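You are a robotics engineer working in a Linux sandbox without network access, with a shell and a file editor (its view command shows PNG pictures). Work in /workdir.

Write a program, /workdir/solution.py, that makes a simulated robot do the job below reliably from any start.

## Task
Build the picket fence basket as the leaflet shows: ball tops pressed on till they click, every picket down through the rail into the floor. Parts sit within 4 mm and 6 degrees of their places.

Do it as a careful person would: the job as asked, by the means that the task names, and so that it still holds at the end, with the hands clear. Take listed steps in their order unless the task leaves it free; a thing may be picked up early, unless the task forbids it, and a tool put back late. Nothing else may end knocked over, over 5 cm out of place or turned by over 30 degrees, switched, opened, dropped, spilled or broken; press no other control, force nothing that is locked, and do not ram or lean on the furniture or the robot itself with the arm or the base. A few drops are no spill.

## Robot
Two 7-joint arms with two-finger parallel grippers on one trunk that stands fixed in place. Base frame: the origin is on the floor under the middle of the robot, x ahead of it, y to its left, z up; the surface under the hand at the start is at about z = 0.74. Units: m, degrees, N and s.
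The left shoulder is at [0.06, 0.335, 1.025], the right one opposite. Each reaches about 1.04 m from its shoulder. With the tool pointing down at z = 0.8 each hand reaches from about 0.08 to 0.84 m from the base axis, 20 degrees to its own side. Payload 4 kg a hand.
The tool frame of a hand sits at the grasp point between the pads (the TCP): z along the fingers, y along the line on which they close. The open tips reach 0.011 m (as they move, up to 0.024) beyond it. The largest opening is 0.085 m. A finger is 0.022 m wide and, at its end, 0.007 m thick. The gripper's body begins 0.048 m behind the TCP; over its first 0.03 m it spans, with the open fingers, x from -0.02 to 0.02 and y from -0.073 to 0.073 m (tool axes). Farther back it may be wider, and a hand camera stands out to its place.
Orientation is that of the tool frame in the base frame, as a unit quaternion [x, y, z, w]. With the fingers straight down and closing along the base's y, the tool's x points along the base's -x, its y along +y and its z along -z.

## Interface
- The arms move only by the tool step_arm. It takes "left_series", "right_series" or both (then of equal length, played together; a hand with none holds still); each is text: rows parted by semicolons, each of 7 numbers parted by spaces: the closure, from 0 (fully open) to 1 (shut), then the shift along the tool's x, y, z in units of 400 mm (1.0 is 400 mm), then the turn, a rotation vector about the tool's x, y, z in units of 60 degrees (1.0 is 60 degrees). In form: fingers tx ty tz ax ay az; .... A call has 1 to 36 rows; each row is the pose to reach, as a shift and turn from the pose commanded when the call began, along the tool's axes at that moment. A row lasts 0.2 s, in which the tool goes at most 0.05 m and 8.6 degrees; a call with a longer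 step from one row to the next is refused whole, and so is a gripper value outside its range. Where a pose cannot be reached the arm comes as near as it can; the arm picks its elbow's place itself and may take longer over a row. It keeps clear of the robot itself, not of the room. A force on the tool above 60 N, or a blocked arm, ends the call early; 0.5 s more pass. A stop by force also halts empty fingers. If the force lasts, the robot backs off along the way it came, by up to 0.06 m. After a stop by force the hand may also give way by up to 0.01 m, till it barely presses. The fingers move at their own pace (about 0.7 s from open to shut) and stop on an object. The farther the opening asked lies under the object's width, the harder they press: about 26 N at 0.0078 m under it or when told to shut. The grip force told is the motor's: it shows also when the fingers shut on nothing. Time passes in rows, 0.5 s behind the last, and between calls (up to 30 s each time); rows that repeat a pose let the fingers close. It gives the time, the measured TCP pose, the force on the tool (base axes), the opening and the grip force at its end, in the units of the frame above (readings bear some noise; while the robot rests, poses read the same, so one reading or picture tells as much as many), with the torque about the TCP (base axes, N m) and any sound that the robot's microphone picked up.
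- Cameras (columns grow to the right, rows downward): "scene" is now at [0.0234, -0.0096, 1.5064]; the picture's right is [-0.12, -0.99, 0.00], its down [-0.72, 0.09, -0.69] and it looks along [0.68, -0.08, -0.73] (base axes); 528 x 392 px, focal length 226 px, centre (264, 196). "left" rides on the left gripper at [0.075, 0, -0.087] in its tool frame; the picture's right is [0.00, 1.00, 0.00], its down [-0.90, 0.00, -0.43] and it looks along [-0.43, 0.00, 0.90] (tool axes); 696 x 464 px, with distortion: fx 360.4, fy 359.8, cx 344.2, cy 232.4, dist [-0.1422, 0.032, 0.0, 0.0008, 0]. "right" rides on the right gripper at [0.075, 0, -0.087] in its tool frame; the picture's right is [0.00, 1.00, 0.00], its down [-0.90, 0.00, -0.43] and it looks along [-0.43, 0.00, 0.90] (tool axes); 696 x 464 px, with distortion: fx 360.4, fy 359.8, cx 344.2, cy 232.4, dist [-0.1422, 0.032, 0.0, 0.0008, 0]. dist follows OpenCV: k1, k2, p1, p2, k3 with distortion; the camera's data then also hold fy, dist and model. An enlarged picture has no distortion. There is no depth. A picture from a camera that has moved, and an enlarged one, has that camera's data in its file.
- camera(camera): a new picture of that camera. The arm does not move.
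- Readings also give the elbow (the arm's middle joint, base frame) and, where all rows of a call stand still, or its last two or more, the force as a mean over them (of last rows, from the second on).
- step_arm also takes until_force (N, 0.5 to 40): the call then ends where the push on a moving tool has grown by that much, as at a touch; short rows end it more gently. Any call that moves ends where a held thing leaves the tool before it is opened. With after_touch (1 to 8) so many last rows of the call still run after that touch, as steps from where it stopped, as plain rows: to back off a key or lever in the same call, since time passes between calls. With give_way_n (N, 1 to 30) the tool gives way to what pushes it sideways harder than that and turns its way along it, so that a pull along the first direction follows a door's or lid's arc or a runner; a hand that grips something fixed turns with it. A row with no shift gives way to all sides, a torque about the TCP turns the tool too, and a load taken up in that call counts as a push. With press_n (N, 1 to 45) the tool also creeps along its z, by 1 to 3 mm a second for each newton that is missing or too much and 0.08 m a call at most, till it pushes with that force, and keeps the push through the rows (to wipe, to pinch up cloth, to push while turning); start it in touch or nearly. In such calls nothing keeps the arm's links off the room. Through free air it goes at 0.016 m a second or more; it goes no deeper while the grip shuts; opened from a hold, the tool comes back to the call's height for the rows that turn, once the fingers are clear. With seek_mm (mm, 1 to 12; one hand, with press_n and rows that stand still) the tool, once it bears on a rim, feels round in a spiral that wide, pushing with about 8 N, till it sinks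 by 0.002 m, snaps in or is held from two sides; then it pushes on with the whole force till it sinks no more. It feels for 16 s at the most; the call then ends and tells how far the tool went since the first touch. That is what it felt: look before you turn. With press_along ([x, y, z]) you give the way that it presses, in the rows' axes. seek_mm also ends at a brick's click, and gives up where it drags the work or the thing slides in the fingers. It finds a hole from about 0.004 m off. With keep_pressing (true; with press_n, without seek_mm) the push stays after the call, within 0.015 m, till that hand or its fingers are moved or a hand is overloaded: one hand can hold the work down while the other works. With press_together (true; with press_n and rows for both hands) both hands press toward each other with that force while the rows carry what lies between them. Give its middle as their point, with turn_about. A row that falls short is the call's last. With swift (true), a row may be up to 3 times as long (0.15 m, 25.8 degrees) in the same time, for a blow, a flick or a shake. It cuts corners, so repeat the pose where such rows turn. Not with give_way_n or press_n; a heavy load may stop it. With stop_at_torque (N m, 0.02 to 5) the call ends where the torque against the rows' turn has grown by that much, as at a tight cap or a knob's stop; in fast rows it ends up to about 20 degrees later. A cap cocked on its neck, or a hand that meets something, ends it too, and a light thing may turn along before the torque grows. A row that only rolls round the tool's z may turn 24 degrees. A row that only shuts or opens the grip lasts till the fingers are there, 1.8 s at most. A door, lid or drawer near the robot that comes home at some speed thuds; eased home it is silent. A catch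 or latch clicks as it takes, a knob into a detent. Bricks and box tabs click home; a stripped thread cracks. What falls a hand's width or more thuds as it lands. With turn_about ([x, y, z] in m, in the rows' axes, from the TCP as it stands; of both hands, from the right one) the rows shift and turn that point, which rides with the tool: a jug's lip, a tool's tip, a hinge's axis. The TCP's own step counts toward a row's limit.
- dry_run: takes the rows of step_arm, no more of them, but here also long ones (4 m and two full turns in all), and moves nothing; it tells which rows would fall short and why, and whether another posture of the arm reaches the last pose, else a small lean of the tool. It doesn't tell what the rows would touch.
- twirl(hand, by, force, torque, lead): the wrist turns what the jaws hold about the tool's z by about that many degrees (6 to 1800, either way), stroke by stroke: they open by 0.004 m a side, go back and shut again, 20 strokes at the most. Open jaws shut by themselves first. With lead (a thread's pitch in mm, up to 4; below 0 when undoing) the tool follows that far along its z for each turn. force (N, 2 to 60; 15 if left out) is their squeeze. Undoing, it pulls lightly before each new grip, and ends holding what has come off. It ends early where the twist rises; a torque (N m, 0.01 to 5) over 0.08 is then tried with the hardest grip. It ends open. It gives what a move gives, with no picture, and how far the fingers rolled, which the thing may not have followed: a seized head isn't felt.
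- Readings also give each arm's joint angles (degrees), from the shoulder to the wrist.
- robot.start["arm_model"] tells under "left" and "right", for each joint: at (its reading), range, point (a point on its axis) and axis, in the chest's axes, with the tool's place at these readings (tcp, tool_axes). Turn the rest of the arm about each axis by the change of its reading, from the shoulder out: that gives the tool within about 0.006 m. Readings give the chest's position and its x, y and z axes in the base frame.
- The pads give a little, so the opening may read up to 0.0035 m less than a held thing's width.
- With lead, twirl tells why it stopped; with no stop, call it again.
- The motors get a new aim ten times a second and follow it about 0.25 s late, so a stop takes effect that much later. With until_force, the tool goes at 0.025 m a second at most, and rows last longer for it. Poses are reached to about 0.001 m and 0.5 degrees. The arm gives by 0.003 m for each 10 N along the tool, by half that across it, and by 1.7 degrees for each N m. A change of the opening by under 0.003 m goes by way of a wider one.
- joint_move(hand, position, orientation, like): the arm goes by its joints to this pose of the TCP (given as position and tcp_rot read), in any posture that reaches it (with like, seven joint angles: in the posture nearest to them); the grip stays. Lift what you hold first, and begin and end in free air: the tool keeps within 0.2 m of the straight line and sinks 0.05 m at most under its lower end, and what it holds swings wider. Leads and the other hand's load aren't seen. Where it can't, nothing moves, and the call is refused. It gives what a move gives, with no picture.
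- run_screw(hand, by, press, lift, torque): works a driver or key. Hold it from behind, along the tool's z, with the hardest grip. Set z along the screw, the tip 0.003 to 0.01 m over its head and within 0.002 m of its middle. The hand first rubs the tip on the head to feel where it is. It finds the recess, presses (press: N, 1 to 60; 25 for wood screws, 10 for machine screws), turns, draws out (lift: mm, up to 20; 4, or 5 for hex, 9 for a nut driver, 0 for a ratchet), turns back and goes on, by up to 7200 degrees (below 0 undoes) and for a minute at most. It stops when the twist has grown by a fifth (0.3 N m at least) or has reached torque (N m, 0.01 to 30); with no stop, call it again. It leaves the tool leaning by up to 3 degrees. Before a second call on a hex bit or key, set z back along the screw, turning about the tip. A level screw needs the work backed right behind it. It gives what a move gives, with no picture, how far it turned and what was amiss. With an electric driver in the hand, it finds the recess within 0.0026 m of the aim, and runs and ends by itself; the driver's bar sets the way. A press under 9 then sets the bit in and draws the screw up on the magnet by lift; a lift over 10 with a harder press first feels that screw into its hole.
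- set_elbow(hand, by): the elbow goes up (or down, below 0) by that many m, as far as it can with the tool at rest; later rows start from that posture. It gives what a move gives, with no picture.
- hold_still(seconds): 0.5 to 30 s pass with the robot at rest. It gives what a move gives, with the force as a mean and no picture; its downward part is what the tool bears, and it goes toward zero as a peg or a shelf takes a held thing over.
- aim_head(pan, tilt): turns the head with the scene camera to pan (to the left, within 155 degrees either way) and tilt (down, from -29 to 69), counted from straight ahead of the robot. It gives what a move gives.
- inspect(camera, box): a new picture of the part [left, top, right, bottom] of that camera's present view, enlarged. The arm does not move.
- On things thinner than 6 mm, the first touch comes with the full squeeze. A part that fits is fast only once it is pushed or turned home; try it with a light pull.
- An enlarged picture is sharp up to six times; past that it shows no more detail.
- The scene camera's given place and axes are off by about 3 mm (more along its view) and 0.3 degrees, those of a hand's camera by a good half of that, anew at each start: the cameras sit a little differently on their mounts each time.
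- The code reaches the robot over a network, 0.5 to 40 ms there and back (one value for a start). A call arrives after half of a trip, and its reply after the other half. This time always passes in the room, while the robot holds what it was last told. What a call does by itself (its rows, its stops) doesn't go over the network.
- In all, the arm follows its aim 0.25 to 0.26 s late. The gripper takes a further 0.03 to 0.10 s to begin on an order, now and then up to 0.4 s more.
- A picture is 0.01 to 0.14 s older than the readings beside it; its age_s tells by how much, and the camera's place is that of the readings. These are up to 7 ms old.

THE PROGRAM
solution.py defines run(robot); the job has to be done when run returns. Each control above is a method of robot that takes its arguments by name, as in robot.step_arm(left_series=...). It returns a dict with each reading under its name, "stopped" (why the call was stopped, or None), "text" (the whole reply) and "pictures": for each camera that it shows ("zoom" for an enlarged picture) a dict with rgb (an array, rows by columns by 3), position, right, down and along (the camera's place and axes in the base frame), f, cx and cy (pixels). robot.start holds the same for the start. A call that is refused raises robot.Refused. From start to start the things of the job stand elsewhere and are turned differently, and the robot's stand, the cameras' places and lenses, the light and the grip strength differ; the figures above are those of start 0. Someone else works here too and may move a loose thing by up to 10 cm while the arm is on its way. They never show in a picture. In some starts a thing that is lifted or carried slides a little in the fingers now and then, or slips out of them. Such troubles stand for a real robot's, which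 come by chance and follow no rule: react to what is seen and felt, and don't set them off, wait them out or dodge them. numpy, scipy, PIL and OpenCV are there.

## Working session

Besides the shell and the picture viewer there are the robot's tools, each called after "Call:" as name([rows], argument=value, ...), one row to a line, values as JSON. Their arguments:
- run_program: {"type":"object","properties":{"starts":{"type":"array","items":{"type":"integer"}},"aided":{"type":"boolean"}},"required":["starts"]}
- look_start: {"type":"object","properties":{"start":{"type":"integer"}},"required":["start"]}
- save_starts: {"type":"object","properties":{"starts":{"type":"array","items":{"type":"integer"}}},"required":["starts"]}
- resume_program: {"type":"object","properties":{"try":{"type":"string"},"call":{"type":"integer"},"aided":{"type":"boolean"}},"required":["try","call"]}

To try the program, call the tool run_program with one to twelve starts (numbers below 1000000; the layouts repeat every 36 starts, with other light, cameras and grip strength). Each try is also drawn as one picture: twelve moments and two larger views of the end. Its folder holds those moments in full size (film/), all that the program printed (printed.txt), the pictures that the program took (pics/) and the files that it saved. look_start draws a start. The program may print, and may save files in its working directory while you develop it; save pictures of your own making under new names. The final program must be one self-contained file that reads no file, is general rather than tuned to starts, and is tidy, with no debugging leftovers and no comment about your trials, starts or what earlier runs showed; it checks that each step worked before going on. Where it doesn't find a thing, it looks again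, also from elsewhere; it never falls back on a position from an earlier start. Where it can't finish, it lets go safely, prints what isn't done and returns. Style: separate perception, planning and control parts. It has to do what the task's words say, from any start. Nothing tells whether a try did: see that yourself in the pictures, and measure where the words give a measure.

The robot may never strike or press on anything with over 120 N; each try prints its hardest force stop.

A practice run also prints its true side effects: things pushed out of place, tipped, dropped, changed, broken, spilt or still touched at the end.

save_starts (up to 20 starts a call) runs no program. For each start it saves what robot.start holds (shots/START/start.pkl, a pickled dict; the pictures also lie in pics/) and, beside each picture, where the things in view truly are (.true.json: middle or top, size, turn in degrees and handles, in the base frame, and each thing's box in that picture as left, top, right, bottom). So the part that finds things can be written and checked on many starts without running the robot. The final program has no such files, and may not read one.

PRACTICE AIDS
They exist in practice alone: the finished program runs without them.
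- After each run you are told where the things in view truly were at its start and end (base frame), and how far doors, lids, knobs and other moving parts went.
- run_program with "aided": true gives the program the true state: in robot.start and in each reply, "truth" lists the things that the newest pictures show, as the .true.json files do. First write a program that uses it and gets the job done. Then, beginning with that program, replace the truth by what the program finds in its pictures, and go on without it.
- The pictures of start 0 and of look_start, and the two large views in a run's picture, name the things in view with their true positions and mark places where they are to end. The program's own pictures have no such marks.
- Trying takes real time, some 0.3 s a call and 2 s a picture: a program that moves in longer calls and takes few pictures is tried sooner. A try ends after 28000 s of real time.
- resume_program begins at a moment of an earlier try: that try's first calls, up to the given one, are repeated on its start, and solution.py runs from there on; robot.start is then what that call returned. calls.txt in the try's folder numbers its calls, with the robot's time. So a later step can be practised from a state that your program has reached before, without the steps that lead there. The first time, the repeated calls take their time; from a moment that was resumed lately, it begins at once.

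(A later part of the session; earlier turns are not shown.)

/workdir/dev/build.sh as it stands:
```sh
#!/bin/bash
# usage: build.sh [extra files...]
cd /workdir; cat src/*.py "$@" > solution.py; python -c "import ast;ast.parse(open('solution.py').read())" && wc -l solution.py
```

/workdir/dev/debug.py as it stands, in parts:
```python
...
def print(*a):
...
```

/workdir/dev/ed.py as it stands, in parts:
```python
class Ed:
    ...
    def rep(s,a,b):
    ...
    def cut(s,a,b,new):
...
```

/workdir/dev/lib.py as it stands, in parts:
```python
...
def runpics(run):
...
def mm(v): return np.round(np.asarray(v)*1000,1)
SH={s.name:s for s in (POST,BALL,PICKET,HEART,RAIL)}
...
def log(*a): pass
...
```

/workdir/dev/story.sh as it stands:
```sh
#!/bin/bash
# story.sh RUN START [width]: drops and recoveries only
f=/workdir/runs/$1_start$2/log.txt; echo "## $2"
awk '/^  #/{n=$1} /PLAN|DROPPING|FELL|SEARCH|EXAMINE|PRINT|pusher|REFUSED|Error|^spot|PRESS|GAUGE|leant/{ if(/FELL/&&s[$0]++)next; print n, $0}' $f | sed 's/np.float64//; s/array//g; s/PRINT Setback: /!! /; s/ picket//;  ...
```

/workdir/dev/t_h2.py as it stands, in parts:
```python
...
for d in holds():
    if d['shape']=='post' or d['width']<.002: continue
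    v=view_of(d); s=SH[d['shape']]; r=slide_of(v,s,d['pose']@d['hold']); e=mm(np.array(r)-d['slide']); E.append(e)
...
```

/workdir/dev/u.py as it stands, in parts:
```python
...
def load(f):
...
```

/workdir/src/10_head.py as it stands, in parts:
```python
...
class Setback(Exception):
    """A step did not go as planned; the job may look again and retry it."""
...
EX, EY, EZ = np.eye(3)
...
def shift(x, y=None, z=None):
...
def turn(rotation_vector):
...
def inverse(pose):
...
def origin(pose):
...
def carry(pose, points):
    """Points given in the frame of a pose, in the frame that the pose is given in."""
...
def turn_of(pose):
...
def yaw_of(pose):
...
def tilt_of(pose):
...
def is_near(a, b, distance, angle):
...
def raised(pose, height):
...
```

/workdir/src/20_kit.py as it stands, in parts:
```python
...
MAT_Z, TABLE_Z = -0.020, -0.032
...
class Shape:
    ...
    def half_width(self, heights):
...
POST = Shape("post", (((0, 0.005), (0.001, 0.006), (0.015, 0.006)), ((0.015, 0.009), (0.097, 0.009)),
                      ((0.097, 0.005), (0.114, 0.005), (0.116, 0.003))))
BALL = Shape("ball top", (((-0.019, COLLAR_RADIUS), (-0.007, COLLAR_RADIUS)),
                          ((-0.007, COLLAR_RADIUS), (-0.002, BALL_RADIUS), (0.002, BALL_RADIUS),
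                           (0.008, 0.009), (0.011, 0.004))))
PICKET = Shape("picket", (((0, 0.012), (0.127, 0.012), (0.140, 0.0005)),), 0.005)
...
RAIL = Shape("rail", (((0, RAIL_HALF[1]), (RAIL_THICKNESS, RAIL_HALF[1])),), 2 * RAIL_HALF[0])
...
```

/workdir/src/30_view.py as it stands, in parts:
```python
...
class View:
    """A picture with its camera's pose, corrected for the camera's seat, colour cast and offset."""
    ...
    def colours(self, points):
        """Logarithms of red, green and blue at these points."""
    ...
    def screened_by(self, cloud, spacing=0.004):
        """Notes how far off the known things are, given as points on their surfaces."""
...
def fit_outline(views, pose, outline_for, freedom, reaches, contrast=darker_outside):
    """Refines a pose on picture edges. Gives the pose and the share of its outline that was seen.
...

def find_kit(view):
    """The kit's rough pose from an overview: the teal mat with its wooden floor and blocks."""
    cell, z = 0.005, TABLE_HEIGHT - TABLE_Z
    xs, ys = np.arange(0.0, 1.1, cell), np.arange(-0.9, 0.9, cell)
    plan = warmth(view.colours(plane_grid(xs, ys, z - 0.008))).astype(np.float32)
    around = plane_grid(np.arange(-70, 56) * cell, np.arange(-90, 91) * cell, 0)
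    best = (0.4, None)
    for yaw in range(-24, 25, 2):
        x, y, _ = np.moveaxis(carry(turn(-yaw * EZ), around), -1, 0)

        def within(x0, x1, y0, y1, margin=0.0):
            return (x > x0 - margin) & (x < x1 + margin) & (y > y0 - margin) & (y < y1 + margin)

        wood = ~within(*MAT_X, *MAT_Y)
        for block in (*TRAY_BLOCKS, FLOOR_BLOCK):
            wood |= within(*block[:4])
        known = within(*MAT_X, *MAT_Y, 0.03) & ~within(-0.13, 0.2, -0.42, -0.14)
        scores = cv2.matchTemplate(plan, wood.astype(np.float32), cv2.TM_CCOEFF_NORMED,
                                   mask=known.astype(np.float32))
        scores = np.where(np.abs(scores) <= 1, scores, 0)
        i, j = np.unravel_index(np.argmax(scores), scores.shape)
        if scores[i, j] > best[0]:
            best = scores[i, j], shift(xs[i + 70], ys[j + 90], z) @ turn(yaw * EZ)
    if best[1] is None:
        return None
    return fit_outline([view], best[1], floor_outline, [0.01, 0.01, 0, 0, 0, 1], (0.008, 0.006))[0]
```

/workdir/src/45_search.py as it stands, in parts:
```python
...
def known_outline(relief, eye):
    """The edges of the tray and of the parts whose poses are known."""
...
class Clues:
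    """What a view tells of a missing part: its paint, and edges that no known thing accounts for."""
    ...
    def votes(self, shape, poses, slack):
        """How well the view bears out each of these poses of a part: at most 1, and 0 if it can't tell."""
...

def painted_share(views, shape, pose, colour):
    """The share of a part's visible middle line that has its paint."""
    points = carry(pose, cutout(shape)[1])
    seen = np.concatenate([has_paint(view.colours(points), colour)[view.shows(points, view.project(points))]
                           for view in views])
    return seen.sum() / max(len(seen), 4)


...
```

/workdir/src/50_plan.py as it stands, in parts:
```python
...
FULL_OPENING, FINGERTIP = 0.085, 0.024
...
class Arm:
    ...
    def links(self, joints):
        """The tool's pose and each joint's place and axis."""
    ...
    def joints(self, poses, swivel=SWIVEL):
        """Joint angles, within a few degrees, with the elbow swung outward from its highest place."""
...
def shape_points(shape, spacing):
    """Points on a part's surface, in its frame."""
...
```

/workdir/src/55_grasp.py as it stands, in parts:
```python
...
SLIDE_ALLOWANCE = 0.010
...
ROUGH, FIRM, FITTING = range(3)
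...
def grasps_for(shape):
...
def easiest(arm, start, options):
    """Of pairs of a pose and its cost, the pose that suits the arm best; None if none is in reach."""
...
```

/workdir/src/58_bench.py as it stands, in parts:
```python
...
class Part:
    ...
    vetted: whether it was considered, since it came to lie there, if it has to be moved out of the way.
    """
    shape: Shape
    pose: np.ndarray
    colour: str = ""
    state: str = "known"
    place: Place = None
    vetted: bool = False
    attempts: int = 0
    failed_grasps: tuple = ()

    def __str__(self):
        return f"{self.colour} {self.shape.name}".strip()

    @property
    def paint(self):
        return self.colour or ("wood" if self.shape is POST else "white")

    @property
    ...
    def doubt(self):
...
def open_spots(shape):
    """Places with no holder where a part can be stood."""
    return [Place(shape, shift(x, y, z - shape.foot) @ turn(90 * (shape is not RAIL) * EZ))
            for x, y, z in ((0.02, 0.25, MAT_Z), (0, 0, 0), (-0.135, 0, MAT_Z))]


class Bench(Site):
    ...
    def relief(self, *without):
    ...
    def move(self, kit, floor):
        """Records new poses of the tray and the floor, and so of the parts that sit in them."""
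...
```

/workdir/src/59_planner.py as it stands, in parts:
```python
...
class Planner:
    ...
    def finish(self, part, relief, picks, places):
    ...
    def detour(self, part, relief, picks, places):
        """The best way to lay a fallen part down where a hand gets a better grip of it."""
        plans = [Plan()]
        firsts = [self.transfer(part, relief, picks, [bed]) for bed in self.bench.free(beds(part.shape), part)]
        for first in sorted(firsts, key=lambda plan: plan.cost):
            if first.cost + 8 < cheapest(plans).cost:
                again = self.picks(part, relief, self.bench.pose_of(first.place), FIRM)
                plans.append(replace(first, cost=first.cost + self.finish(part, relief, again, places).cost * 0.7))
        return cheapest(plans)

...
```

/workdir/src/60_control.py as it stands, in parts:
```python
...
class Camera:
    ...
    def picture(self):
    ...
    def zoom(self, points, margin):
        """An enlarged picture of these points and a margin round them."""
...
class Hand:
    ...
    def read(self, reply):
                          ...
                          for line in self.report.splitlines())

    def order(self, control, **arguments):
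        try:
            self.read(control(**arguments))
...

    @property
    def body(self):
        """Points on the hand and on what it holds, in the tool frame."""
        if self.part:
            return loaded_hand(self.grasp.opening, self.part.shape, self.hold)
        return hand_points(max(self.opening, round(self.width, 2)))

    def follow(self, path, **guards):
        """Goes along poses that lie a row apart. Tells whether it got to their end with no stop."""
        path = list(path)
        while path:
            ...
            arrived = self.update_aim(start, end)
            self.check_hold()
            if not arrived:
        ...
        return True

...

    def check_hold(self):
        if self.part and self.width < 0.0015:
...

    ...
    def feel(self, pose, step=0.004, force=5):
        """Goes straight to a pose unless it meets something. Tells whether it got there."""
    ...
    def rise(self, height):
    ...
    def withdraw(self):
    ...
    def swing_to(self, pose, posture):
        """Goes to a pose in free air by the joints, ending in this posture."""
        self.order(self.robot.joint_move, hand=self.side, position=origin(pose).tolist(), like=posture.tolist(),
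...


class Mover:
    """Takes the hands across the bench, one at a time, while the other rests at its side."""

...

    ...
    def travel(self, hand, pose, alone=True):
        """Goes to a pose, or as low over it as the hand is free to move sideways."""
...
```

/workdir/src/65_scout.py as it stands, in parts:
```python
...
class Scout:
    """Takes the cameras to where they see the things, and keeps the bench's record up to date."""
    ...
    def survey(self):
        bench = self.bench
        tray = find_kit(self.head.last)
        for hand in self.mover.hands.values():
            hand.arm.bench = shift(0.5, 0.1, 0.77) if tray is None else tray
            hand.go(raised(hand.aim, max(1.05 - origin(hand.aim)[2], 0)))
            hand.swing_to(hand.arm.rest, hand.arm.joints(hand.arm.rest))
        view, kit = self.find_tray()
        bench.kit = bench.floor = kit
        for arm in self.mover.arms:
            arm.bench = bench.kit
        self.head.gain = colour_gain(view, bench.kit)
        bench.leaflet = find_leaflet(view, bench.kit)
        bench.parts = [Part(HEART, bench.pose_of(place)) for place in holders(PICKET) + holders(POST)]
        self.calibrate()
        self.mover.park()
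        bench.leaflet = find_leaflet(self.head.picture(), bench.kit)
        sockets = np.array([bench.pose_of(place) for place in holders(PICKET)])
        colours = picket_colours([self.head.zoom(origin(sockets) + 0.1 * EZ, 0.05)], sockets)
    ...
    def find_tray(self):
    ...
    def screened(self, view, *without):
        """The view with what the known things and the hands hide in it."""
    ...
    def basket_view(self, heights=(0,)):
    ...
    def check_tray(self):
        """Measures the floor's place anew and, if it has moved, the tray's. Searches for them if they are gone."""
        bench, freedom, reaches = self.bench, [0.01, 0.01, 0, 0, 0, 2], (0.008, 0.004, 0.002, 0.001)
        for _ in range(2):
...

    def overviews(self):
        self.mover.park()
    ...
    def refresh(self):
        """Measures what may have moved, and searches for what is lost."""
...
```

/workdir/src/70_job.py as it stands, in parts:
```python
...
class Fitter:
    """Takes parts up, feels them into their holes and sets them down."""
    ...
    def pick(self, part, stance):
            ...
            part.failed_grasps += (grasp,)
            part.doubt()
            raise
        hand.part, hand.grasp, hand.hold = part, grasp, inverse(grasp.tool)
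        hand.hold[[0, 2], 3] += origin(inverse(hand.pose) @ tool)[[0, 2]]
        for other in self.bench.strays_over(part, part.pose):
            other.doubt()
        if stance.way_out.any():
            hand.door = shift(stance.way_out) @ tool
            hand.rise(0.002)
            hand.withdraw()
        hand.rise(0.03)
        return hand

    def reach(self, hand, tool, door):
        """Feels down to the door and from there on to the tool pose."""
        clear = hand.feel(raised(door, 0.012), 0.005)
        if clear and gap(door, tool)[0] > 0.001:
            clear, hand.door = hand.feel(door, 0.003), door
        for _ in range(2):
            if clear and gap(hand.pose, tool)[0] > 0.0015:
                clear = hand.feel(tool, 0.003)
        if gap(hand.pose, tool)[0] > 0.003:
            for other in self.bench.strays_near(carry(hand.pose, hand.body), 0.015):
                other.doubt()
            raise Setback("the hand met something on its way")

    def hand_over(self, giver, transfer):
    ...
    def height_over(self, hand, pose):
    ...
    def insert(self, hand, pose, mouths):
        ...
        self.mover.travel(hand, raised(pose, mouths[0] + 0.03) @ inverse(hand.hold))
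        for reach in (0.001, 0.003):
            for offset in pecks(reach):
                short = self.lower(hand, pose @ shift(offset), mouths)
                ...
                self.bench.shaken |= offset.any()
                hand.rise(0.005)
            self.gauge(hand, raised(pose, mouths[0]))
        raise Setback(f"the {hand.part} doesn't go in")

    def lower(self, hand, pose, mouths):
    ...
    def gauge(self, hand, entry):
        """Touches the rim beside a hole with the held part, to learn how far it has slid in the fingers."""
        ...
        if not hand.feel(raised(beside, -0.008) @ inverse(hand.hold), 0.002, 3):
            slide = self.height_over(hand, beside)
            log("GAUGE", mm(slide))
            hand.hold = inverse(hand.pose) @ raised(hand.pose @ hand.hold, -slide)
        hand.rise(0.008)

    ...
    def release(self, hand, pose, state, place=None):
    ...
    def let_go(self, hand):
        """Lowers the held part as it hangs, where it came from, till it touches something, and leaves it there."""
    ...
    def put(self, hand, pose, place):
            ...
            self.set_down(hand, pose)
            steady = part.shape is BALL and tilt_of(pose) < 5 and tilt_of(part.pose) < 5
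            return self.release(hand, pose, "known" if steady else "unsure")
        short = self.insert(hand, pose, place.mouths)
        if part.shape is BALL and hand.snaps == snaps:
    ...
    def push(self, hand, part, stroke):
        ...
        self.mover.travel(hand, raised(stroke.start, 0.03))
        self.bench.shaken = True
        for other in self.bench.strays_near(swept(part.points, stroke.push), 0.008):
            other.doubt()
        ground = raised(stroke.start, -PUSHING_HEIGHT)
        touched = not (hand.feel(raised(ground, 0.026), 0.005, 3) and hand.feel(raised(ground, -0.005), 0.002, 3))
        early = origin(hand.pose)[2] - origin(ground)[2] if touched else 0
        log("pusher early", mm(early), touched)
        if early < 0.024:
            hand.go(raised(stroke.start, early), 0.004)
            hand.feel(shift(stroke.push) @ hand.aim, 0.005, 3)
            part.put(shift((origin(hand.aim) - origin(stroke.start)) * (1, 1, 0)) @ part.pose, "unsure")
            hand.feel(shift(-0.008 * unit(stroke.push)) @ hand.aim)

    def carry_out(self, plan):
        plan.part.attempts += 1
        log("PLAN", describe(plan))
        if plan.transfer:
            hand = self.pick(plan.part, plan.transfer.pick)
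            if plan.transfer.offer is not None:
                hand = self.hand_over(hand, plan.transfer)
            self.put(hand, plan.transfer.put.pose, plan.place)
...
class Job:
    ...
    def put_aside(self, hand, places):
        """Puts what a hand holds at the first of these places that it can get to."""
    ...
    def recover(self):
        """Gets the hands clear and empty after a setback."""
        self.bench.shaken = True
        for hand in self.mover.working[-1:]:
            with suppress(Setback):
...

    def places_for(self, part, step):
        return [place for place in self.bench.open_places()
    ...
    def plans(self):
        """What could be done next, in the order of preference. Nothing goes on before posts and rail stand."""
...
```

```bash
cd /workdir/dev && cat ed.py && cp -r ../src /tmp/src_019 && cat > /tmp/e1.py <<'E'
from ed import Ed
Ed('45_search').rep('''def painted_share(''','''def slide_in_fingers(view, shape, pose):
    """How far a held stick has sunk under this pose. Its top shows as the end of the shade between the pads."""
    slides = np.arange(-0.004, 0.029, 0.0005)
    corners = carry(pose, [(0, sign * shape.half_width(shape.top), shape.top) for sign in (-1, 1)])
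    top = min(corners, key=lambda corner: np.linalg.norm(corner - view.eye))
    light = ndimage.gaussian_filter1d(view.colours(top - slides[:, None] * EZ)[:, 0], 1)
    return slides[np.argmin(light + 3 * np.gradient(light))]


def measure_held(clues, shape, tool, hold):
    """The pose of a stick that may have slid and swung between the pads, and the share of its outline that fits."""
    pivot = shift(0, 0, FINGERTIP - 0.008)
    swings = np.array([tool @ pivot @ turn(angle * EY) @ shift(aside * EX) @ inverse(pivot) @ hold
                       for angle in range(-60, 61, 2) for aside in np.arange(-0.009, 0.01, 0.003)])
    poses = (swings[:, None] @ [shift(-slide * EZ) for slide in np.arange(-0.015, 0.04, 0.003)]).reshape(-1, 4, 4)
    return fit_outline([clues.view], poses[np.argmax(clues.votes(shape, poses, 0.003))], partial(silhouette, shape),
                       [0, 0.003, 0.006, 3, 0, 0], (0.004, 0.003, 0.002, 0.001), any_change)


def painted_share(''')
Ed('30_view').rep('''def find_kit(view):''','''def find_floor(view, last):
    """The pose of the basket's floor, searched from its last one outward; None if it doesn't show there."""
    for x, y, yaw in sorted(itertools.product(range(-3, 4), repeat=3), key=np.linalg.norm):
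        floor, share = fit_outline([view], last @ shift(0.009 * x, 0.009 * y, 0) @ turn(6 * yaw * EZ), floor_outline,
                                   [0.01, 0.01, 0, 0, 0, 3], (0.008, 0.004, 0.002, 0.001))
        if share > 0.5:
            return floor
    return None


def find_kit(view):''')
e=Ed('65_scout')
e.cut('''        bench, freedom, reaches = self.bench''','''    def overviews(self):''','''        bench = self.bench
        floor = find_floor(self.screened(self.basket_view()), bench.floor)
        if floor is None:
            _, kit = self.find_tray()
            bench.move(kit, kit @ inverse(bench.kit) @ bench.floor)
            floor = find_floor(self.screened(self.basket_view()), bench.floor)
        if floor is None:
            raise Setback("the basket's floor is nowhere to be seen")
        log("TRAY", mm(origin(floor) - origin(bench.floor)), "%.2f" % (yaw_of(floor) - yaw_of(bench.floor)))
        if not is_near(floor, bench.floor, 0.0005, 0.25):
            kit, share = fit_outline([self.screened(view) for view in self.overviews()], bench.kit, mat_outline,
                                     [0.01, 0.01, 0, 0, 0, 2], (0.008, 0.004, 0.002, 0.001), warmth)
            log("MAT", mm(origin(kit) - origin(bench.kit)), "%.2f %.2f" % (yaw_of(kit) - yaw_of(bench.kit), share))
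            bench.move(bench.kit if share < 0.6 or is_near(kit, bench.kit, 0.0012, 0.2) else kit, floor)
        bench.shaken = False

''')
e.rep('''                part.doubt()

    def confirm(''','''                part.doubt()
        self.refresh()

    def check_hold(self, hand):
        """Shows a held stick to the head, and records how it now sits in the fingers."""
        bench, part = self.bench, hand.part
        shown = bench.kit @ shift(-0.095, 0.2 * hand.arm.sign, 0.08)
        tool = easiest(hand.arm, hand.aim, [(shown @ turn(angle * EZ) @ inverse(hand.hold), 0) for angle in (0, 180)])
        if tool is not None:
            self.mover.travel(hand, tool)
        believed = hand.pose @ hand.hold
        view = self.screened(self.head.zoom(carry(believed, part.shape.middle), 0.11), part)
        clues = Clues(view, known_outline(bench.relief(part), view.eye), part.paint)
        pose, share = measure_held(clues, part.shape, hand.pose, hand.hold)
        log("HOLD", part, mm(origin(inverse(believed) @ pose)), turn_of(inverse(believed) @ pose), share)
        if share > 0.5 and not is_near(pose, believed, 0.003, 2):
            hand.hold = inverse(hand.pose) @ pose
            hand.grasp = replace(hand.grasp, tool=inverse(hand.hold))

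    def confirm(''')
Ed('58_bench').rep("((0.02, 0.25, MAT_Z), (0, 0, 0), (-0.135, 0, MAT_Z))","((0.02, 0.25), (-0.145, 0), (-0.145, -0.06), (-0.145, 0.06))").rep("shift(x, y, z - shape.foot) @ turn(90","shift(x, y, MAT_Z - shape.foot) @ turn(90").rep("for x, y, z in ((0.02, 0.25)","for x, y in ((0.02, 0.25)")
Ed('59_planner').rep("plans.append(replace(first, cost=first.cost + self.finish(part, relief, again, places).cost * 0.7))",
"""later = 0.7 * self.finish(part, relief, again, places).cost
                plans.append(replace(first, cost=first.cost + later + 6 * part.detours))""")
Ed('58_bench').rep("    attempts: int = 0\n","    attempts: int = 0\n    detours: int = 0\n")
Ed('60_control').cut('''        """Goes to a pose in free air by the joints, ending''','''class Mover:''','''        """Goes to a pose in free air by the joints, ending in this posture. A wrist bent backward needs two moves."""
        halfway = (self.joints + posture) / 2
        for goal, like in [(self.arm.links(halfway)[0], halfway)] * bool(self.joints[5] < 0) + [(pose, posture)]:
            self.order(self.robot.joint_move, hand=self.side, position=origin(goal).tolist(), like=like.tolist(),
                       orientation=Rotation.from_matrix(goal[:3, :3]).as_quat().tolist())
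            self.aim = self.pose if self.stopped else goal
            self.check_hold()


''')
Ed('60_control').rep("def check_hold(self):","def check_grip(self):")
import re
p='/workdir/src/60_control.py'; s=open(p).read().replace('self.check_hold()','self.check_grip()'); open(p,'w').write(s)
e=Ed('70_job')
e.rep('''        hand.rise(0.03)
        return hand
''','''        hand.rise(0.03)
        if part.place and hand.holds_stick:
            self.check_lift(hand, stance.pose, part.place)
        return hand

    def check_lift(self, hand, pose, place):
        """Puts a stick back into the socket that it was just lifted from if it has slid in the fingers."""
        part = hand.part
        slide = slide_in_fingers(hand.camera.picture(), part.shape, hand.pose @ hand.hold)
        log("LIFT", part, mm(slide))
        if slide > SLIDE_ALLOWANCE:
            hand.note_slide(slide)
            self.lower(hand, pose, place.mouths)
            self.release(hand, pose, "known", place)
            raise Setback(f"the {part} slid in the fingers")
''')
e.rep('''        for reach in (0.001, 0.003):
            for offset''','''        for reach in (0.001, 0.002):
            if reach > 0.001:
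                self.gauge(hand, raised(pose, mouths[0]))
            for offset''')
e.rep('''                hand.rise(0.005)
            self.gauge(hand, raised(pose, mouths[0]))
''','''                hand.rise(0.005)
''')
e.rep('''            slide = self.height_over(hand, beside)
            log("GAUGE", mm(slide))
            hand.hold = inverse(hand.pose) @ raised(hand.pose @ hand.hold, -slide)
''','''            log("GAUGE", mm(self.height_over(hand, beside)))
            hand.note_slide(self.height_over(hand, beside))
''')
e.cut('''        self.bench.shaken = True
        for hand in self.mover.working[-1:]:''','''    def places_for(''','''        self.bench.shaken = True
        for hand in self.mover.working[-1:]:
            with suppress(Setback):
                hand.withdraw()
                lift = self.bench.relief(hand.part).lift(hand.aim, hand.body)
                hand.feel(raised(hand.aim, np.clip(lift, 0, 0.15) + 0.03 * hand.holds_stick), 0.005, 15)
        for hand in self.mover.hands.values():
            for places_for in (holders, beds, open_spots):
                with suppress(Setback):
                    if hand.part:
                        self.scout.check_tray()
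                        if hand.holds_stick and places_for is not beds:
                            self.scout.check_hold(hand)
                        self.put_aside(hand, places_for(hand.part.shape))
            with suppress(Setback):
                if hand.part:
                    self.fitter.let_go(hand)
        self.bench.shaken = True

''')
e.rep('''        """Gets the hands clear and empty after a setback."""
        self.bench.shaken = True
''','''        """Gets the hands clear and empty after a setback."""
''')
e.rep('''            steady = part.shape is BALL and tilt_of(pose) < 5 and tilt_of(part.pose) < 5
''','''            steady = part.shape is BALL and tilt_of(pose) < 5 and tilt_of(part.pose) < 5
            part.detours += tilt_of(pose) > 5
''')
Ed('60_control').rep('''    def follow(self, path''','''    @property
    def holds_stick(self):
        """Whether it holds a post or a picket from the top end."""
        return bool(self.part) and self.part.shape not in (BALL, RAIL) and tilt_of(self.grasp.tool) > 130

    def note_slide(self, drop):
        self.hold = inverse(self.pose) @ raised(self.pose @ self.hold, -drop)

    def follow(self, path''')
E
PYTHONPATH=. python /tmp/e1.py; cd ..; sed -i "s/if d\['shape'\]=='post' or d/if d['shape']!='post' or d/" dev/t_h2.py; python dev/t_h2.py; python - <<'E'
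exec(open('/workdir/dev/lib.py').read())
for s in (POST,PICKET):
    print(sorted({(round(tilt_of(g.tool)),g.grade,g.width) for g in grasps_for(s)}))
E
```

```text
class Ed:
    def __init__(s,f): s.f='/workdir/src/'+f; s.s=open(s.f).read()
    def rep(s,a,b):
        assert s.s.count(a)==1,(s.s.count(a),a); s.s=s.s.replace(a,b); return s.save()
    def cut(s,a,b,new):
        i=s.s.index(a); j=len(s.s) if b is None else s.s.index(b,i); s.s=s.s[:i]+new+s.s[j:]; return s.save()
    def save(s): open(s.f,'w').write(s.s); return s
1:48 wood 6.0 [-2.5 -4.  -4.  -6. ]
2:28 wood 0 [21.  18.5 12.5 -0.5]
2:34 wood 23.0 [ 0.5 -5.5 -5.5 -6. ]
2:63 wood 18.0 [-10.  -14.  -14.  -14.5]
3:28 wood 0 [22.5 22.  22.   0.5]
3:42 wood 0 [-4. -4. -4. 17.]
3:48 wood 18.0 [-5.5 -6.5 -6.5 -6.5]
3:56 wood 0 [22.  21.  21.  -2.5]
3:62 wood 6.0 [21. 20. 20. -4.]
4:28 wood 0 [22.5 21.5 21.5 20.5]
4:34 wood 18.0 [  0.5  -0.5  -0.5 -13.5]
4:42 wood 0 [18.5 -1.5 -1.5 -2. ]
4:48 wood 6.0 [19.5  0.  -0.5 -0.5]
4:62 wood 6.0 [-6.5 -7.5 -7.5 -7.5]
[-0.5  -2.75 -3.   -3.5 ] [21.7 20.7 20.7 14.2] 24
[(45, 1, 0.018), (60, 1, 0.018), (75, 1, 0.018), (90, 1, 0.018), (105, 1, 0.018), (120, 1, 0.018), (120, 2, 0.018), (135, 1, 0.018), (135, 2, 0.018), (142, 2, 0.018), (150, 2, 0.018), (158, 2, 0.018), (165, 2, 0.018), (172, 2, 0.018), (180, 2, 0.018)]
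[(45, 1, 0.005), (45, 1, 0.024), (60, 1, 0.005), (60, 1, 0.024), (75, 1, 0.005), (75, 1, 0.024), (90, 1, 0.005), (90, 1, 0.024), (105, 1, 0.005), (105, 1, 0.024), (120, 1, 0.005), (120, 1, 0.024), (135, 1, 0.005), (135, 1, 0.024), (135, 2, 0.005), (142, 2, 0.005), (150, 2, 0.005), (158, 2, 0.005), (165, 2, 0.005), (172, 2, 0.005), (180, 2, 0.005)]Traceback (most recent call last):
  File "/tmp/e1.py", line 2, in <module>
    Ed('45_search').rep('''def painted_share(''','''def slide_in_fingers(view, shape, pose):
    ~~^^^^^^^^^^^^^
  File "/workdir/dev/ed.py", line 2, in __init__
    def __init__(s,f): s.f='/workdir/src/'+f; s.s=open(s.f).read()
                                                  ~~~~^^^^^
FileNotFoundError: [Errno 2] No such file or directory: '/workdir/src/45_search'
```

```bash
cd /workdir/dev && sed -i "s|s.f='/workdir/src/'+f;|s.f='/workdir/src/'+f.replace('.py','')+'.py';|" ed.py && PYTHONPATH=. python /tmp/e1.py && cat > /tmp/e2.py <<'E'
from ed import Ed
Ed('70_job').rep("if part.place and hand.holds_stick:","if part.place and hand.holds_stick and part.shape is not POST:").rep("Puts a stick back into the socket","Puts a picket back into the slot")
Ed('45_search').rep("How far a held stick has sunk","How far a held picket has sunk")
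Ed('60_control').rep("self.part.shape not in (BALL, RAIL) and tilt_of(self.grasp.tool) > 130","self.part.shape not in (BALL, RAIL) and self.grasp.grade == FITTING")
E
PYTHONPATH=. python /tmp/e2.py; cat t_mat.py | head -20; ls ../runs/018_start42/*.pkl | head -30 | xargs -n1 basename | tr '\n' ' '
```

```text
exec(open('/workdir/dev/lib.py').read())
import re
def mat_outline(_eye):
    return edge_rectangle(np.mean(MAT_X), 0, MAT_Z, (0.1565,0.3765), 1, 0.006)
ims=[]
for run in sorted(glob.glob('/workdir/runs/01[67]_start*')):
    fs=sorted(glob.glob(run+'/*_plan.pkl'))
    if not fs: continue
    st,=pickle.load(open(fs[0],'rb')); R=runpics(run)
    ns=[int(m) for m in re.findall(r"#(\d+) inspect \{'camera': 'scene'",open(run+'/log.txt').read())][2:4]
    K=true_kit(int(run.split('start')[1]))
    cloud=np.concatenate([carry(K@p.pose,shape_points(HEART,0.004)) for p in holders(PICKET)])
    views=[View(load(R[n]),*st['cams']['scene']).screened_by(cloud) for n in ns]
    P,share=fit_outline(views,nudge(K,[.004,-.003,0,0,0,1]),mat_outline,[0.02,0.02,0,0,0,3],(0.016,0.008,0.004,0.002),warmth)
    m=[EdgeMatch(v,K,mat_outline(0),0.003,warmth) for v in views]
    pts=np.concatenate([x.points for x in m]); ms=np.concatenate([x.misses(K) for x in m])
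    sides=[np.median(ms[s]) for s in (pts[:,0]<MAT_X[0]+1e-4,pts[:,0]>MAT_X[1]-1e-4,pts[:,1]<MAT_Y[0]+1e-4,pts[:,1]>MAT_Y[1]-1e-4)]
    print(run[14:],mm(origin(P)-origin(K)),round(yaw_of(P),3),round(share,2),mm(sides))
    if len(ims)<2: ims+=[cv2.resize(draw(v,carry(P,mat_outline(0)[::3,0])),None,fx=1.5,fy=1.5) for v in views]
tile(ims,2)
042_plan.pkl 057_plan.pkl 072_plan.pkl 087_plan.pkl 1008_close.pkl 1247_close.pkl 1257_wide.pkl 1265_close.pkl 1265_plan.pkl 1489_close.pkl 1497_wide.pkl 1506_wide.pkl 1514_wide.pkl 1523_wide.pkl 1531_wide.pkl 1540_wide.pkl 1550_wide.pkl 1558_close.pkl 1558_plan.pkl 1567_close.pkl 1575_close.pkl 1585_close.pkl 1593_close.pkl 1603_close.pkl 1611_close.pkl 1619_close.pkl 1627_close.pkl 1636_close.pkl 1654_wide.pkl 1662_close.pkl 
```

```bash
cd /workdir/dev && cat > /tmp/e3.py <<'E'
from ed import Ed
Ed('65_scout').rep("""        bench = self.bench
        floor = find_floor(self.screened(self.basket_view()), bench.floor)
        if floor is None:
            _, kit""","""        bench, last = self.bench, self.bench.floor
        floor = find_floor(self.screened(self.basket_view()), last)
        if floor is None:
            _, kit""").rep("kit @ inverse(bench.kit) @ bench.floor)","kit @ inverse(bench.kit) @ last)").rep("if not is_near(floor, bench.floor, 0.0005, 0.25)","if not is_near(floor, last, 0.0005, 0.25)")
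E
PYTHONPATH=. python /tmp/e3.py; cat > /tmp/t.py <<'E'
exec(open('/workdir/dev/lib.py').read())
run='/workdir/runs/018_start42'; R=runpics(run)
st=pickle.load(open(run+'/1008_close.pkl','rb'))[0][0][2]
cloud=np.concatenate([carry(p,shape_points(SH[n],0.004)) for n,p,*_ in st['parts']])
for n in (494,644,672,810,915,984):
    v=View(load(R[n]),*st['cams']['scene']).screened_by(cloud); t=time.time()
    f=find_floor(v,st['floor']); print(n,None if f is None else (mm(origin(f)-origin(st['floor'])),yaw_of(f),fit_outline([v],f,floor_outline,[.01,.01,0,0,0,3],(.002,.001))[1]),time.time()-t)
E
python /tmp/t.py
```

```text
494 (array([ 8.3, 11.4,  0. ]), np.float64(0.39969611664965504), np.float64(0.5517241379310345)) 0.24705958366394043
644 (array([ 13.2, -11.6,   0. ]), np.float64(-14.046834327827886), np.float64(0.6504854368932039)) 0.35907936096191406Traceback (most recent call last):
  File "/tmp/t.py", line 6, in <module>
    v=View(load(R[n]),*st['cams']['scene']).screened_by(cloud); t=time.time()
                ~^^^
KeyError: 672
```

```bash
cd /workdir && sed -i 's/(494,644,672,810,915,984)/(646,810,879,915,955)/' /tmp/t.py && python /tmp/t.py; cat > dev/crooked.py <<'E'
# ---- deliberately crooked holds ----
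_rng2 = np.random.default_rng()
_pick, _lift = Fitter.pick, Fitter.check_lift
CROOK = dict(n=0, grasp=None)
def _pick2(self, part, stance):
    CROOK['grasp'] = None
    if part.shape in (BALL, RAIL) or not part.place or part.attempts > 1 or CROOK['n'] >= 3 or _rng2.random() > (0.12 if part.shape is POST else 0.4): return _pick(self, part, stance)
    CROOK['n'] += 1; g = stance.grasp; seen = _rng2.random() < 0.3
    slide, angle = _rng2.uniform(0.012 if seen else 0.004, 0.02), 0 if seen else _rng2.choice([-1, 1]) * _rng2.uniform(2, 14)
    log('CROOKED', part, mm(slide), angle, seen)
    tip = shift(0, 0, FINGERTIP - 0.004)
    CROOK['grasp'] = g if seen else None
    hand = _pick(self, part, replace(stance, grasp=replace(g, tool=raised(g.tool @ tip @ turn(angle * EY) @ inverse(tip), slide))))
    hand.grasp, hand.hold = g, inverse(g.tool)
    return hand
def _lift2(self, hand, pose, place):
    if CROOK['grasp']: hand.grasp, hand.hold = CROOK['grasp'], inverse(CROOK['grasp'].tool)
    _lift(self, hand, pose, place)
Fitter.pick, Fitter.check_lift = _pick2, _lift2
_survey = Scout.survey
def _survey2(self):
    _survey(self); hand = self.mover.hands['right' if _rng2.random() < 0.6 else 'left']; q = hand.joints.copy(); f = q.copy()
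    f[4] -= 180 * np.sign(q[4]); f[5] *= -1; f[6] -= 180 * np.sign(q[6])
    try:
        hand.swing_to(hand.arm.links(0.52 * q + 0.48 * f)[0], 0.52 * q + 0.48 * f); hand.joints[5] = 1; hand.swing_to(hand.arm.rest, f); log('FLIPPED')
    finally: hand.swing_to(hand.arm.rest, hand.arm.joints(hand.arm.rest))
Scout.survey = _survey2
E
sed -i 's/PLAN|DROPPING|FELL/PLAN|CROOKED|HOLD|^TRAY|^MAT|DROPPING|FELL/; s#/DROPPING|!!|PRINT/{f=2}#/CROOKED|DROPPING|!!|PRINT/{f=2}#' dev/story.sh; dev/build.sh dev/debug.py dev/collect.py dev/crooked.py
```

```text
2807 solution.py
Traceback (most recent call last):
  File "/tmp/t.py", line 6, in <module>
    v=View(load(R[n]),*st['cams']['scene']).screened_by(cloud); t=time.time()
                ~^^^
KeyError: 646
```

Call:
run_program(starts=[48,49,50,51,52,53], aided=true)

```text
start 48: the program ran to its end; ended at 985 s after 474 calls; force stops 0; side effects: none; picture: runs/020_start48/film.png
truly, at the start (base frame, m): fence rail middle [0.57, 0.33, 0.77], turned -90.0 degrees; fence post middle [0.41, 0.411, 0.813], turned -90.0 degrees; fence post middle [0.41, 0.357, 0.813], turned -90.0 degrees; fence post middle [0.41, 0.303, 0.813], turned -90.0 degrees; fence post middle [0.41, 0.249, 0.813], turned -90.0 degrees; fence picket middle [0.502, -0.145, 0.822], turned -90.0 degrees; heart picket middle [0.591, -0.145, 0.836], turned -90.0 degrees; fence picket middle [0.412, -0.09, 0.822], turned -90.0 degrees; fence picket middle [0.502, -0.09, 0.822], turned -90.0 degrees; fence picket middle [0.592, -0.09, 0.822], turned -90.0 degrees; fence picket middle [0.592, -0.255, 0.822], turned -90.0 degrees; fence picket middle [0.412, -0.2, 0.822], turned -90.0 degrees; fence picket middle [0.502, -0.2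, 0.822], turned -90.0 degrees; fence picket middle [0.592, -0.2, 0.822], turned -90.0 degrees; fence picket middle [0.412, -0.145, 0.822], turned -90.0 degrees; ball top middle [0.356, 0.243, 0.767], turned 122.0 degrees
truly, at the end (base frame, m): fence rail middle [0.55, 0.08, 0.858], turned -90.0 degrees; fence post middle [0.614, -0.008, 0.815], turned -120.0 degrees; fence post middle [0.486, 0.168, 0.815], turned -105.0 degrees; fence post middle [0.614, 0.168, 0.815], turned -90.0 degrees; fence post middle [0.486, -0.008, 0.815], turned -105.0 degrees; fence picket middle [0.486, 0.123, 0.826], turned -90.0 degrees; heart picket middle [0.486, 0.08, 0.84], turned -90.0 degrees; fence picket middle [0.614, 0.123, 0.826], turned -90.0 degrees; fence picket middle [0.614, 0.037, 0.826], turned -90.0 degrees; fence picket middle [0.571, -0.008, 0.826], turned -180.0 degrees; fence picket middle [0.486, 0.037, 0.826], turned -90.0 degrees; fence picket middle [0.53, 0.168, 0.826], turned -180.0 degrees; fence picket middle [0.614, 0.08, 0.826], turned -90.0 degrees; fence picket middle [0.53, -0.008, 0.826], turned 0.0 degrees; fence picket middle [0.571, 0.168, 0.826], turned -180.0 degrees; ball top middle [0.614, -0.008, 0.877], turned 138.0 degrees

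start 49: the program ran to its end; ended at 1036 s after 470 calls; force stops 0; side effects: none; picture: runs/020_start49/film.png
truly, at the start (base frame, m): fence rail middle [0.52, 0.28, 0.77], turned -90.0 degrees; fence post middle [0.36, 0.361, 0.813], turned -90.0 degrees; fence post middle [0.36, 0.307, 0.813], turned -90.0 degrees; fence post middle [0.36, 0.253, 0.813], turned -90.0 degrees; fence post middle [0.36, 0.199, 0.813], turned -90.0 degrees; fence picket middle [0.452, -0.195, 0.822], turned -90.0 degrees; heart picket middle [0.541, -0.195, 0.836], turned -90.0 degrees; fence picket middle [0.362, -0.14, 0.822], turned -90.0 degrees; fence picket middle [0.452, -0.14, 0.822], turned -90.0 degrees; fence picket middle [0.542, -0.14, 0.822], turned -90.0 degrees; fence picket middle [0.542, -0.305, 0.822], turned -90.0 degrees; fence picket middle [0.362, -0.25, 0.822], turned -90.0 degrees; fence picket middle [0.452, -0.25, 0.822], turned -90.0 degrees; fence picket middle [0.542, -0.25, 0.822], turned -90.0 degrees; fence picket middle [0.362, -0.195, 0.822], turned -90.0 degrees; ball top middle [0.394, 0.039, 0.767], turned 174.0 degrees
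truly, at the end (base frame, m): fence rail middle [0.499, 0.03, 0.858], turned -89.0 degrees; fence post middle [0.563, 0.119, 0.815], turned -108.0 degrees; fence post middle [0.436, -0.058, 0.815], turned -119.0 degrees; fence post middle [0.435, 0.118, 0.815], turned -104.0 degrees; fence post middle [0.564, -0.057, 0.815], turned -90.0 degrees; fence picket middle [0.435, 0.073, 0.826], turned -90.0 degrees; heart picket middle [0.435, 0.03, 0.84], turned -90.0 degrees; fence picket middle [0.563, 0.074, 0.826], turned -89.0 degrees; fence picket middle [0.564, -0.012, 0.826], turned -90.0 degrees; fence picket middle [0.479, -0.057, 0.826], turned -179.0 degrees; fence picket middle [0.436, -0.013, 0.826], turned 90.0 degrees; fence picket middle [0.563, 0.031, 0.826], turned -90.0 degrees; fence picket middle [0.477, 0.119, 0.826], turned 1.0 degrees; fence picket middle [0.521, -0.057, 0.826], turned 0.0 degrees; fence picket middle [0.52, 0.119, 0.826], turned -179.0 degrees; ball top middle [0.564, -0.057, 0.877], turned -157.0 degrees

start 50: the program ran to its end; ended at 1026 s after 518 calls; force stops 0; side effects: none; picture: runs/020_start50/film.png
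truly, at the start (base frame, m): fence rail middle [0.52, 0.23, 0.77], turned -90.0 degrees; fence post middle [0.36, 0.311, 0.813], turned -90.0 degrees; fence post middle [0.36, 0.257, 0.813], turned -90.0 degrees; fence post middle [0.36, 0.203, 0.813], turned -90.0 degrees; fence post middle [0.36, 0.149, 0.813], turned -90.0 degrees; fence picket middle [0.452, -0.245, 0.822], turned -90.0 degrees; heart picket middle [0.541, -0.245, 0.836], turned -90.0 degrees; fence picket middle [0.362, -0.19, 0.822], turned -90.0 degrees; fence picket middle [0.452, -0.19, 0.822], turned -90.0 degrees; fence picket middle [0.542, -0.19, 0.822], turned -90.0 degrees; fence picket middle [0.542, -0.355, 0.822], turned -90.0 degrees; fence picket middle [0.362, -0.3, 0.822], turned -90.0 degrees; fence picket middle [0.452, -0.3, 0.822], turned -90.0 degrees; fence picket middle [0.542, -0.3, 0.822], turned -90.0 degrees; fence picket middle [0.362, -0.245, 0.822], turned -90.0 degrees; ball top middle [0.275, 0.358, 0.755], turned 8.0 degrees
truly, at the end (base frame, m): fence rail middle [0.5, -0.02, 0.858], turned -90.0 degrees; fence post middle [0.436, -0.107, 0.815], turned -121.0 degrees; fence post middle [0.564, 0.069, 0.815], turned -90.0 degrees; fence post middle [0.564, -0.107, 0.815], turned -90.0 degrees; fence post middle [0.436, 0.069, 0.815], turned -92.0 degrees; fence picket middle [0.436, 0.023, 0.826], turned -90.0 degrees; heart picket middle [0.437, -0.019, 0.84], turned -90.0 degrees; fence picket middle [0.564, 0.023, 0.826], turned -90.0 degrees; fence picket middle [0.564, -0.063, 0.826], turned -90.0 degrees; fence picket middle [0.479, -0.107, 0.826], turned -180.0 degrees; fence picket middle [0.436, -0.063, 0.826], turned -90.0 degrees; fence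 picket middle [0.479, 0.068, 0.826], turned 0.0 degrees; fence picket middle [0.521, 0.068, 0.826], turned 180.0 degrees; fence picket middle [0.521, -0.108, 0.826], turned 0.0 degrees; fence picket middle [0.564, -0.02, 0.826], turned -90.0 degrees; ball top middle [0.436, -0.107, 0.877], turned -4.0 degrees

start 51: the program ran to its end; ended at 1354 s after 643 calls; force stops 0; side effects: none; picture: runs/020_start51/film.png
truly, at the start (base frame, m): fence rail middle [0.52, 0.18, 0.77], turned -90.0 degrees; fence post middle [0.36, 0.261, 0.813], turned -90.0 degrees; fence post middle [0.36, 0.207, 0.813], turned -90.0 degrees; fence post middle [0.36, 0.153, 0.813], turned -90.0 degrees; fence post middle [0.36, 0.099, 0.813], turned -90.0 degrees; fence picket middle [0.452, -0.295, 0.822], turned -90.0 degrees; heart picket middle [0.541, -0.295, 0.836], turned -90.0 degrees; fence picket middle [0.362, -0.24, 0.822], turned -90.0 degrees; fence picket middle [0.452, -0.24, 0.822], turned -90.0 degrees; fence picket middle [0.542, -0.24, 0.822], turned -90.0 degrees; fence picket middle [0.542, -0.405, 0.822], turned -90.0 degrees; fence picket middle [0.362, -0.35, 0.822], turned -90.0 degrees; fence picket middle [0.452, -0.35, 0.822], turned -90.0 degrees; fence picket middle [0.542, -0.35, 0.822], turned -90.0 degrees; fence picket middle [0.362, -0.295, 0.822], turned -90.0 degrees; ball top middle [0.406, 0.131, 0.767], turned 121.0 degrees
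truly, at the end (base frame, m): fence rail middle [0.501, -0.07, 0.858], turned -90.0 degrees; fence post middle [0.437, -0.158, 0.815], turned -120.0 degrees; fence post middle [0.565, 0.018, 0.815], turned -90.0 degrees; fence post middle [0.437, 0.018, 0.815], turned -99.0 degrees; fence post middle [0.565, -0.158, 0.815], turned -87.0 degrees; fence picket middle [0.437, -0.027, 0.826], turned -90.0 degrees; heart picket middle [0.437, -0.07, 0.84], turned -90.0 degrees; fence picket middle [0.565, -0.027, 0.826], turned -90.0 degrees; fence picket middle [0.565, -0.113, 0.826], turned -90.0 degrees; fence picket middle [0.48, -0.158, 0.826], turned 0.0 degrees; fence picket middle [0.437, -0.113, 0.826], turned -90.0 degrees; fence picket middle [0.48, 0.018, 0.826], turned -180.0 degrees; fence picket middle [0.522, 0.018, 0.826], turned -180.0 degrees; fence picket middle [0.522, -0.158, 0.826], turned 0.0 degrees; fence picket middle [0.565, -0.07, 0.826], turned -90.0 degrees; ball top middle [0.565, -0.158, 0.877], turned 105.0 degrees

start 52: the program ran to its end; ended at 1165 s after 532 calls; force stops 2, the hardest at 79 N; side effects: none; picture: runs/020_start52/film.png
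truly, at the start (base frame, m): fence rail middle [0.52, 0.28, 0.77], turned -90.0 degrees; fence post middle [0.36, 0.361, 0.813], turned -90.0 degrees; fence post middle [0.36, 0.307, 0.813], turned -90.0 degrees; fence post middle [0.36, 0.253, 0.813], turned -90.0 degrees; fence post middle [0.36, 0.199, 0.813], turned -90.0 degrees; fence picket middle [0.452, -0.195, 0.822], turned -90.0 degrees; heart picket middle [0.541, -0.195, 0.836], turned -90.0 degrees; fence picket middle [0.362, -0.14, 0.822], turned -90.0 degrees; fence picket middle [0.452, -0.14, 0.822], turned -90.0 degrees; fence picket middle [0.542, -0.14, 0.822], turned -90.0 degrees; fence picket middle [0.542, -0.305, 0.822], turned -90.0 degrees; fence picket middle [0.362, -0.25, 0.822], turned -90.0 degrees; fence picket middle [0.452, -0.25, 0.822], turned -90.0 degrees; fence picket middle [0.542, -0.25, 0.822], turned -90.0 degrees; fence picket middle [0.362, -0.195, 0.822], turned -90.0 degrees; ball top middle [0.41, 0.324, 0.767], turned -52.0 degrees
truly, at the end (base frame, m): fence rail middle [0.5, 0.029, 0.858], turned -90.0 degrees; fence post middle [0.564, 0.117, 0.815], turned -143.0 degrees; fence post middle [0.436, -0.059, 0.815], turned -124.0 degrees; fence post middle [0.436, 0.117, 0.815], turned -103.0 degrees; fence post middle [0.563, -0.059, 0.815], turned -102.0 degrees; fence picket middle [0.435, 0.072, 0.826], turned -90.0 degrees; heart picket middle [0.435, 0.029, 0.84], turned -90.0 degrees; fence picket middle [0.563, 0.072, 0.826], turned -90.0 degrees; fence picket middle [0.564, -0.013, 0.826], turned 90.0 degrees; fence picket middle [0.479, -0.059, 0.826], turned -179.0 degrees; fence picket middle [0.435, -0.013, 0.826], turned -90.0 degrees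; fence picket middle [0.563, 0.029, 0.826], turned -90.0 degrees; fence picket middle [0.479, 0.117, 0.826], turned 0.0 degrees; fence picket middle [0.521, -0.059, 0.826], turned 0.0 degrees; fence picket middle [0.52, 0.117, 0.826], turned 180.0 degrees; ball top middle [0.563, -0.059, 0.877], turned -83.0 degrees

start 53: the program ran to its end; ended at 921 s after 403 calls; force stops 0; side effects: none; picture: runs/020_start53/film.png
truly, at the start (base frame, m): fence rail middle [0.52, 0.28, 0.77], turned -90.0 degrees; fence post middle [0.36, 0.361, 0.813], turned -90.0 degrees; fence post middle [0.36, 0.307, 0.813], turned -90.0 degrees; fence post middle [0.36, 0.253, 0.813], turned -90.0 degrees; fence post middle [0.36, 0.199, 0.813], turned -90.0 degrees; fence picket middle [0.452, -0.195, 0.822], turned -90.0 degrees; heart picket middle [0.541, -0.195, 0.836], turned -90.0 degrees; fence picket middle [0.362, -0.14, 0.822], turned -90.0 degrees; fence picket middle [0.452, -0.14, 0.822], turned -90.0 degrees; fence picket middle [0.542, -0.14, 0.822], turned -90.0 degrees; fence picket middle [0.542, -0.305, 0.822], turned -90.0 degrees; fence picket middle [0.362, -0.25, 0.822], turned -90.0 degrees; fence picket middle [0.452, -0.25, 0.822], turned -90.0 degrees; fence picket middle [0.542, -0.25, 0.822], turned -90.0 degrees; fence picket middle [0.362, -0.195, 0.822], turned -90.0 degrees; ball top middle [0.323, 0.443, 0.755], turned -14.0 degrees
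truly, at the end (base frame, m): fence rail middle [0.501, 0.03, 0.858], turned -90.0 degrees; fence post middle [0.564, 0.118, 0.815], turned -105.0 degrees; fence post middle [0.437, -0.058, 0.815], turned -120.0 degrees; fence post middle [0.436, 0.118, 0.815], turned -105.0 degrees; fence post middle [0.565, -0.058, 0.815], turned -90.0 degrees; fence picket middle [0.437, 0.073, 0.826], turned -90.0 degrees; heart picket middle [0.437, 0.03, 0.84], turned -90.0 degrees; fence picket middle [0.565, 0.073, 0.826], turned -90.0 degrees; fence picket middle [0.565, -0.013, 0.826], turned -90.0 degrees; fence picket middle [0.48, -0.058, 0.826], turned 180.0 degrees; fence picket middle [0.436, -0.013, 0.826], turned 90.0 degrees; fence picket middle [0.565, 0.03, 0.826], turned -90.0 degrees; fence picket middle [0.48, 0.118, 0.826], turned 0.0 degrees; fence picket middle [0.522, -0.058, 0.826], turned 0.0 degrees; fence picket middle [0.521, 0.118, 0.826], turned 180.0 degrees; ball top middle [0.437, -0.058, 0.877], turned -74.0 degrees
```

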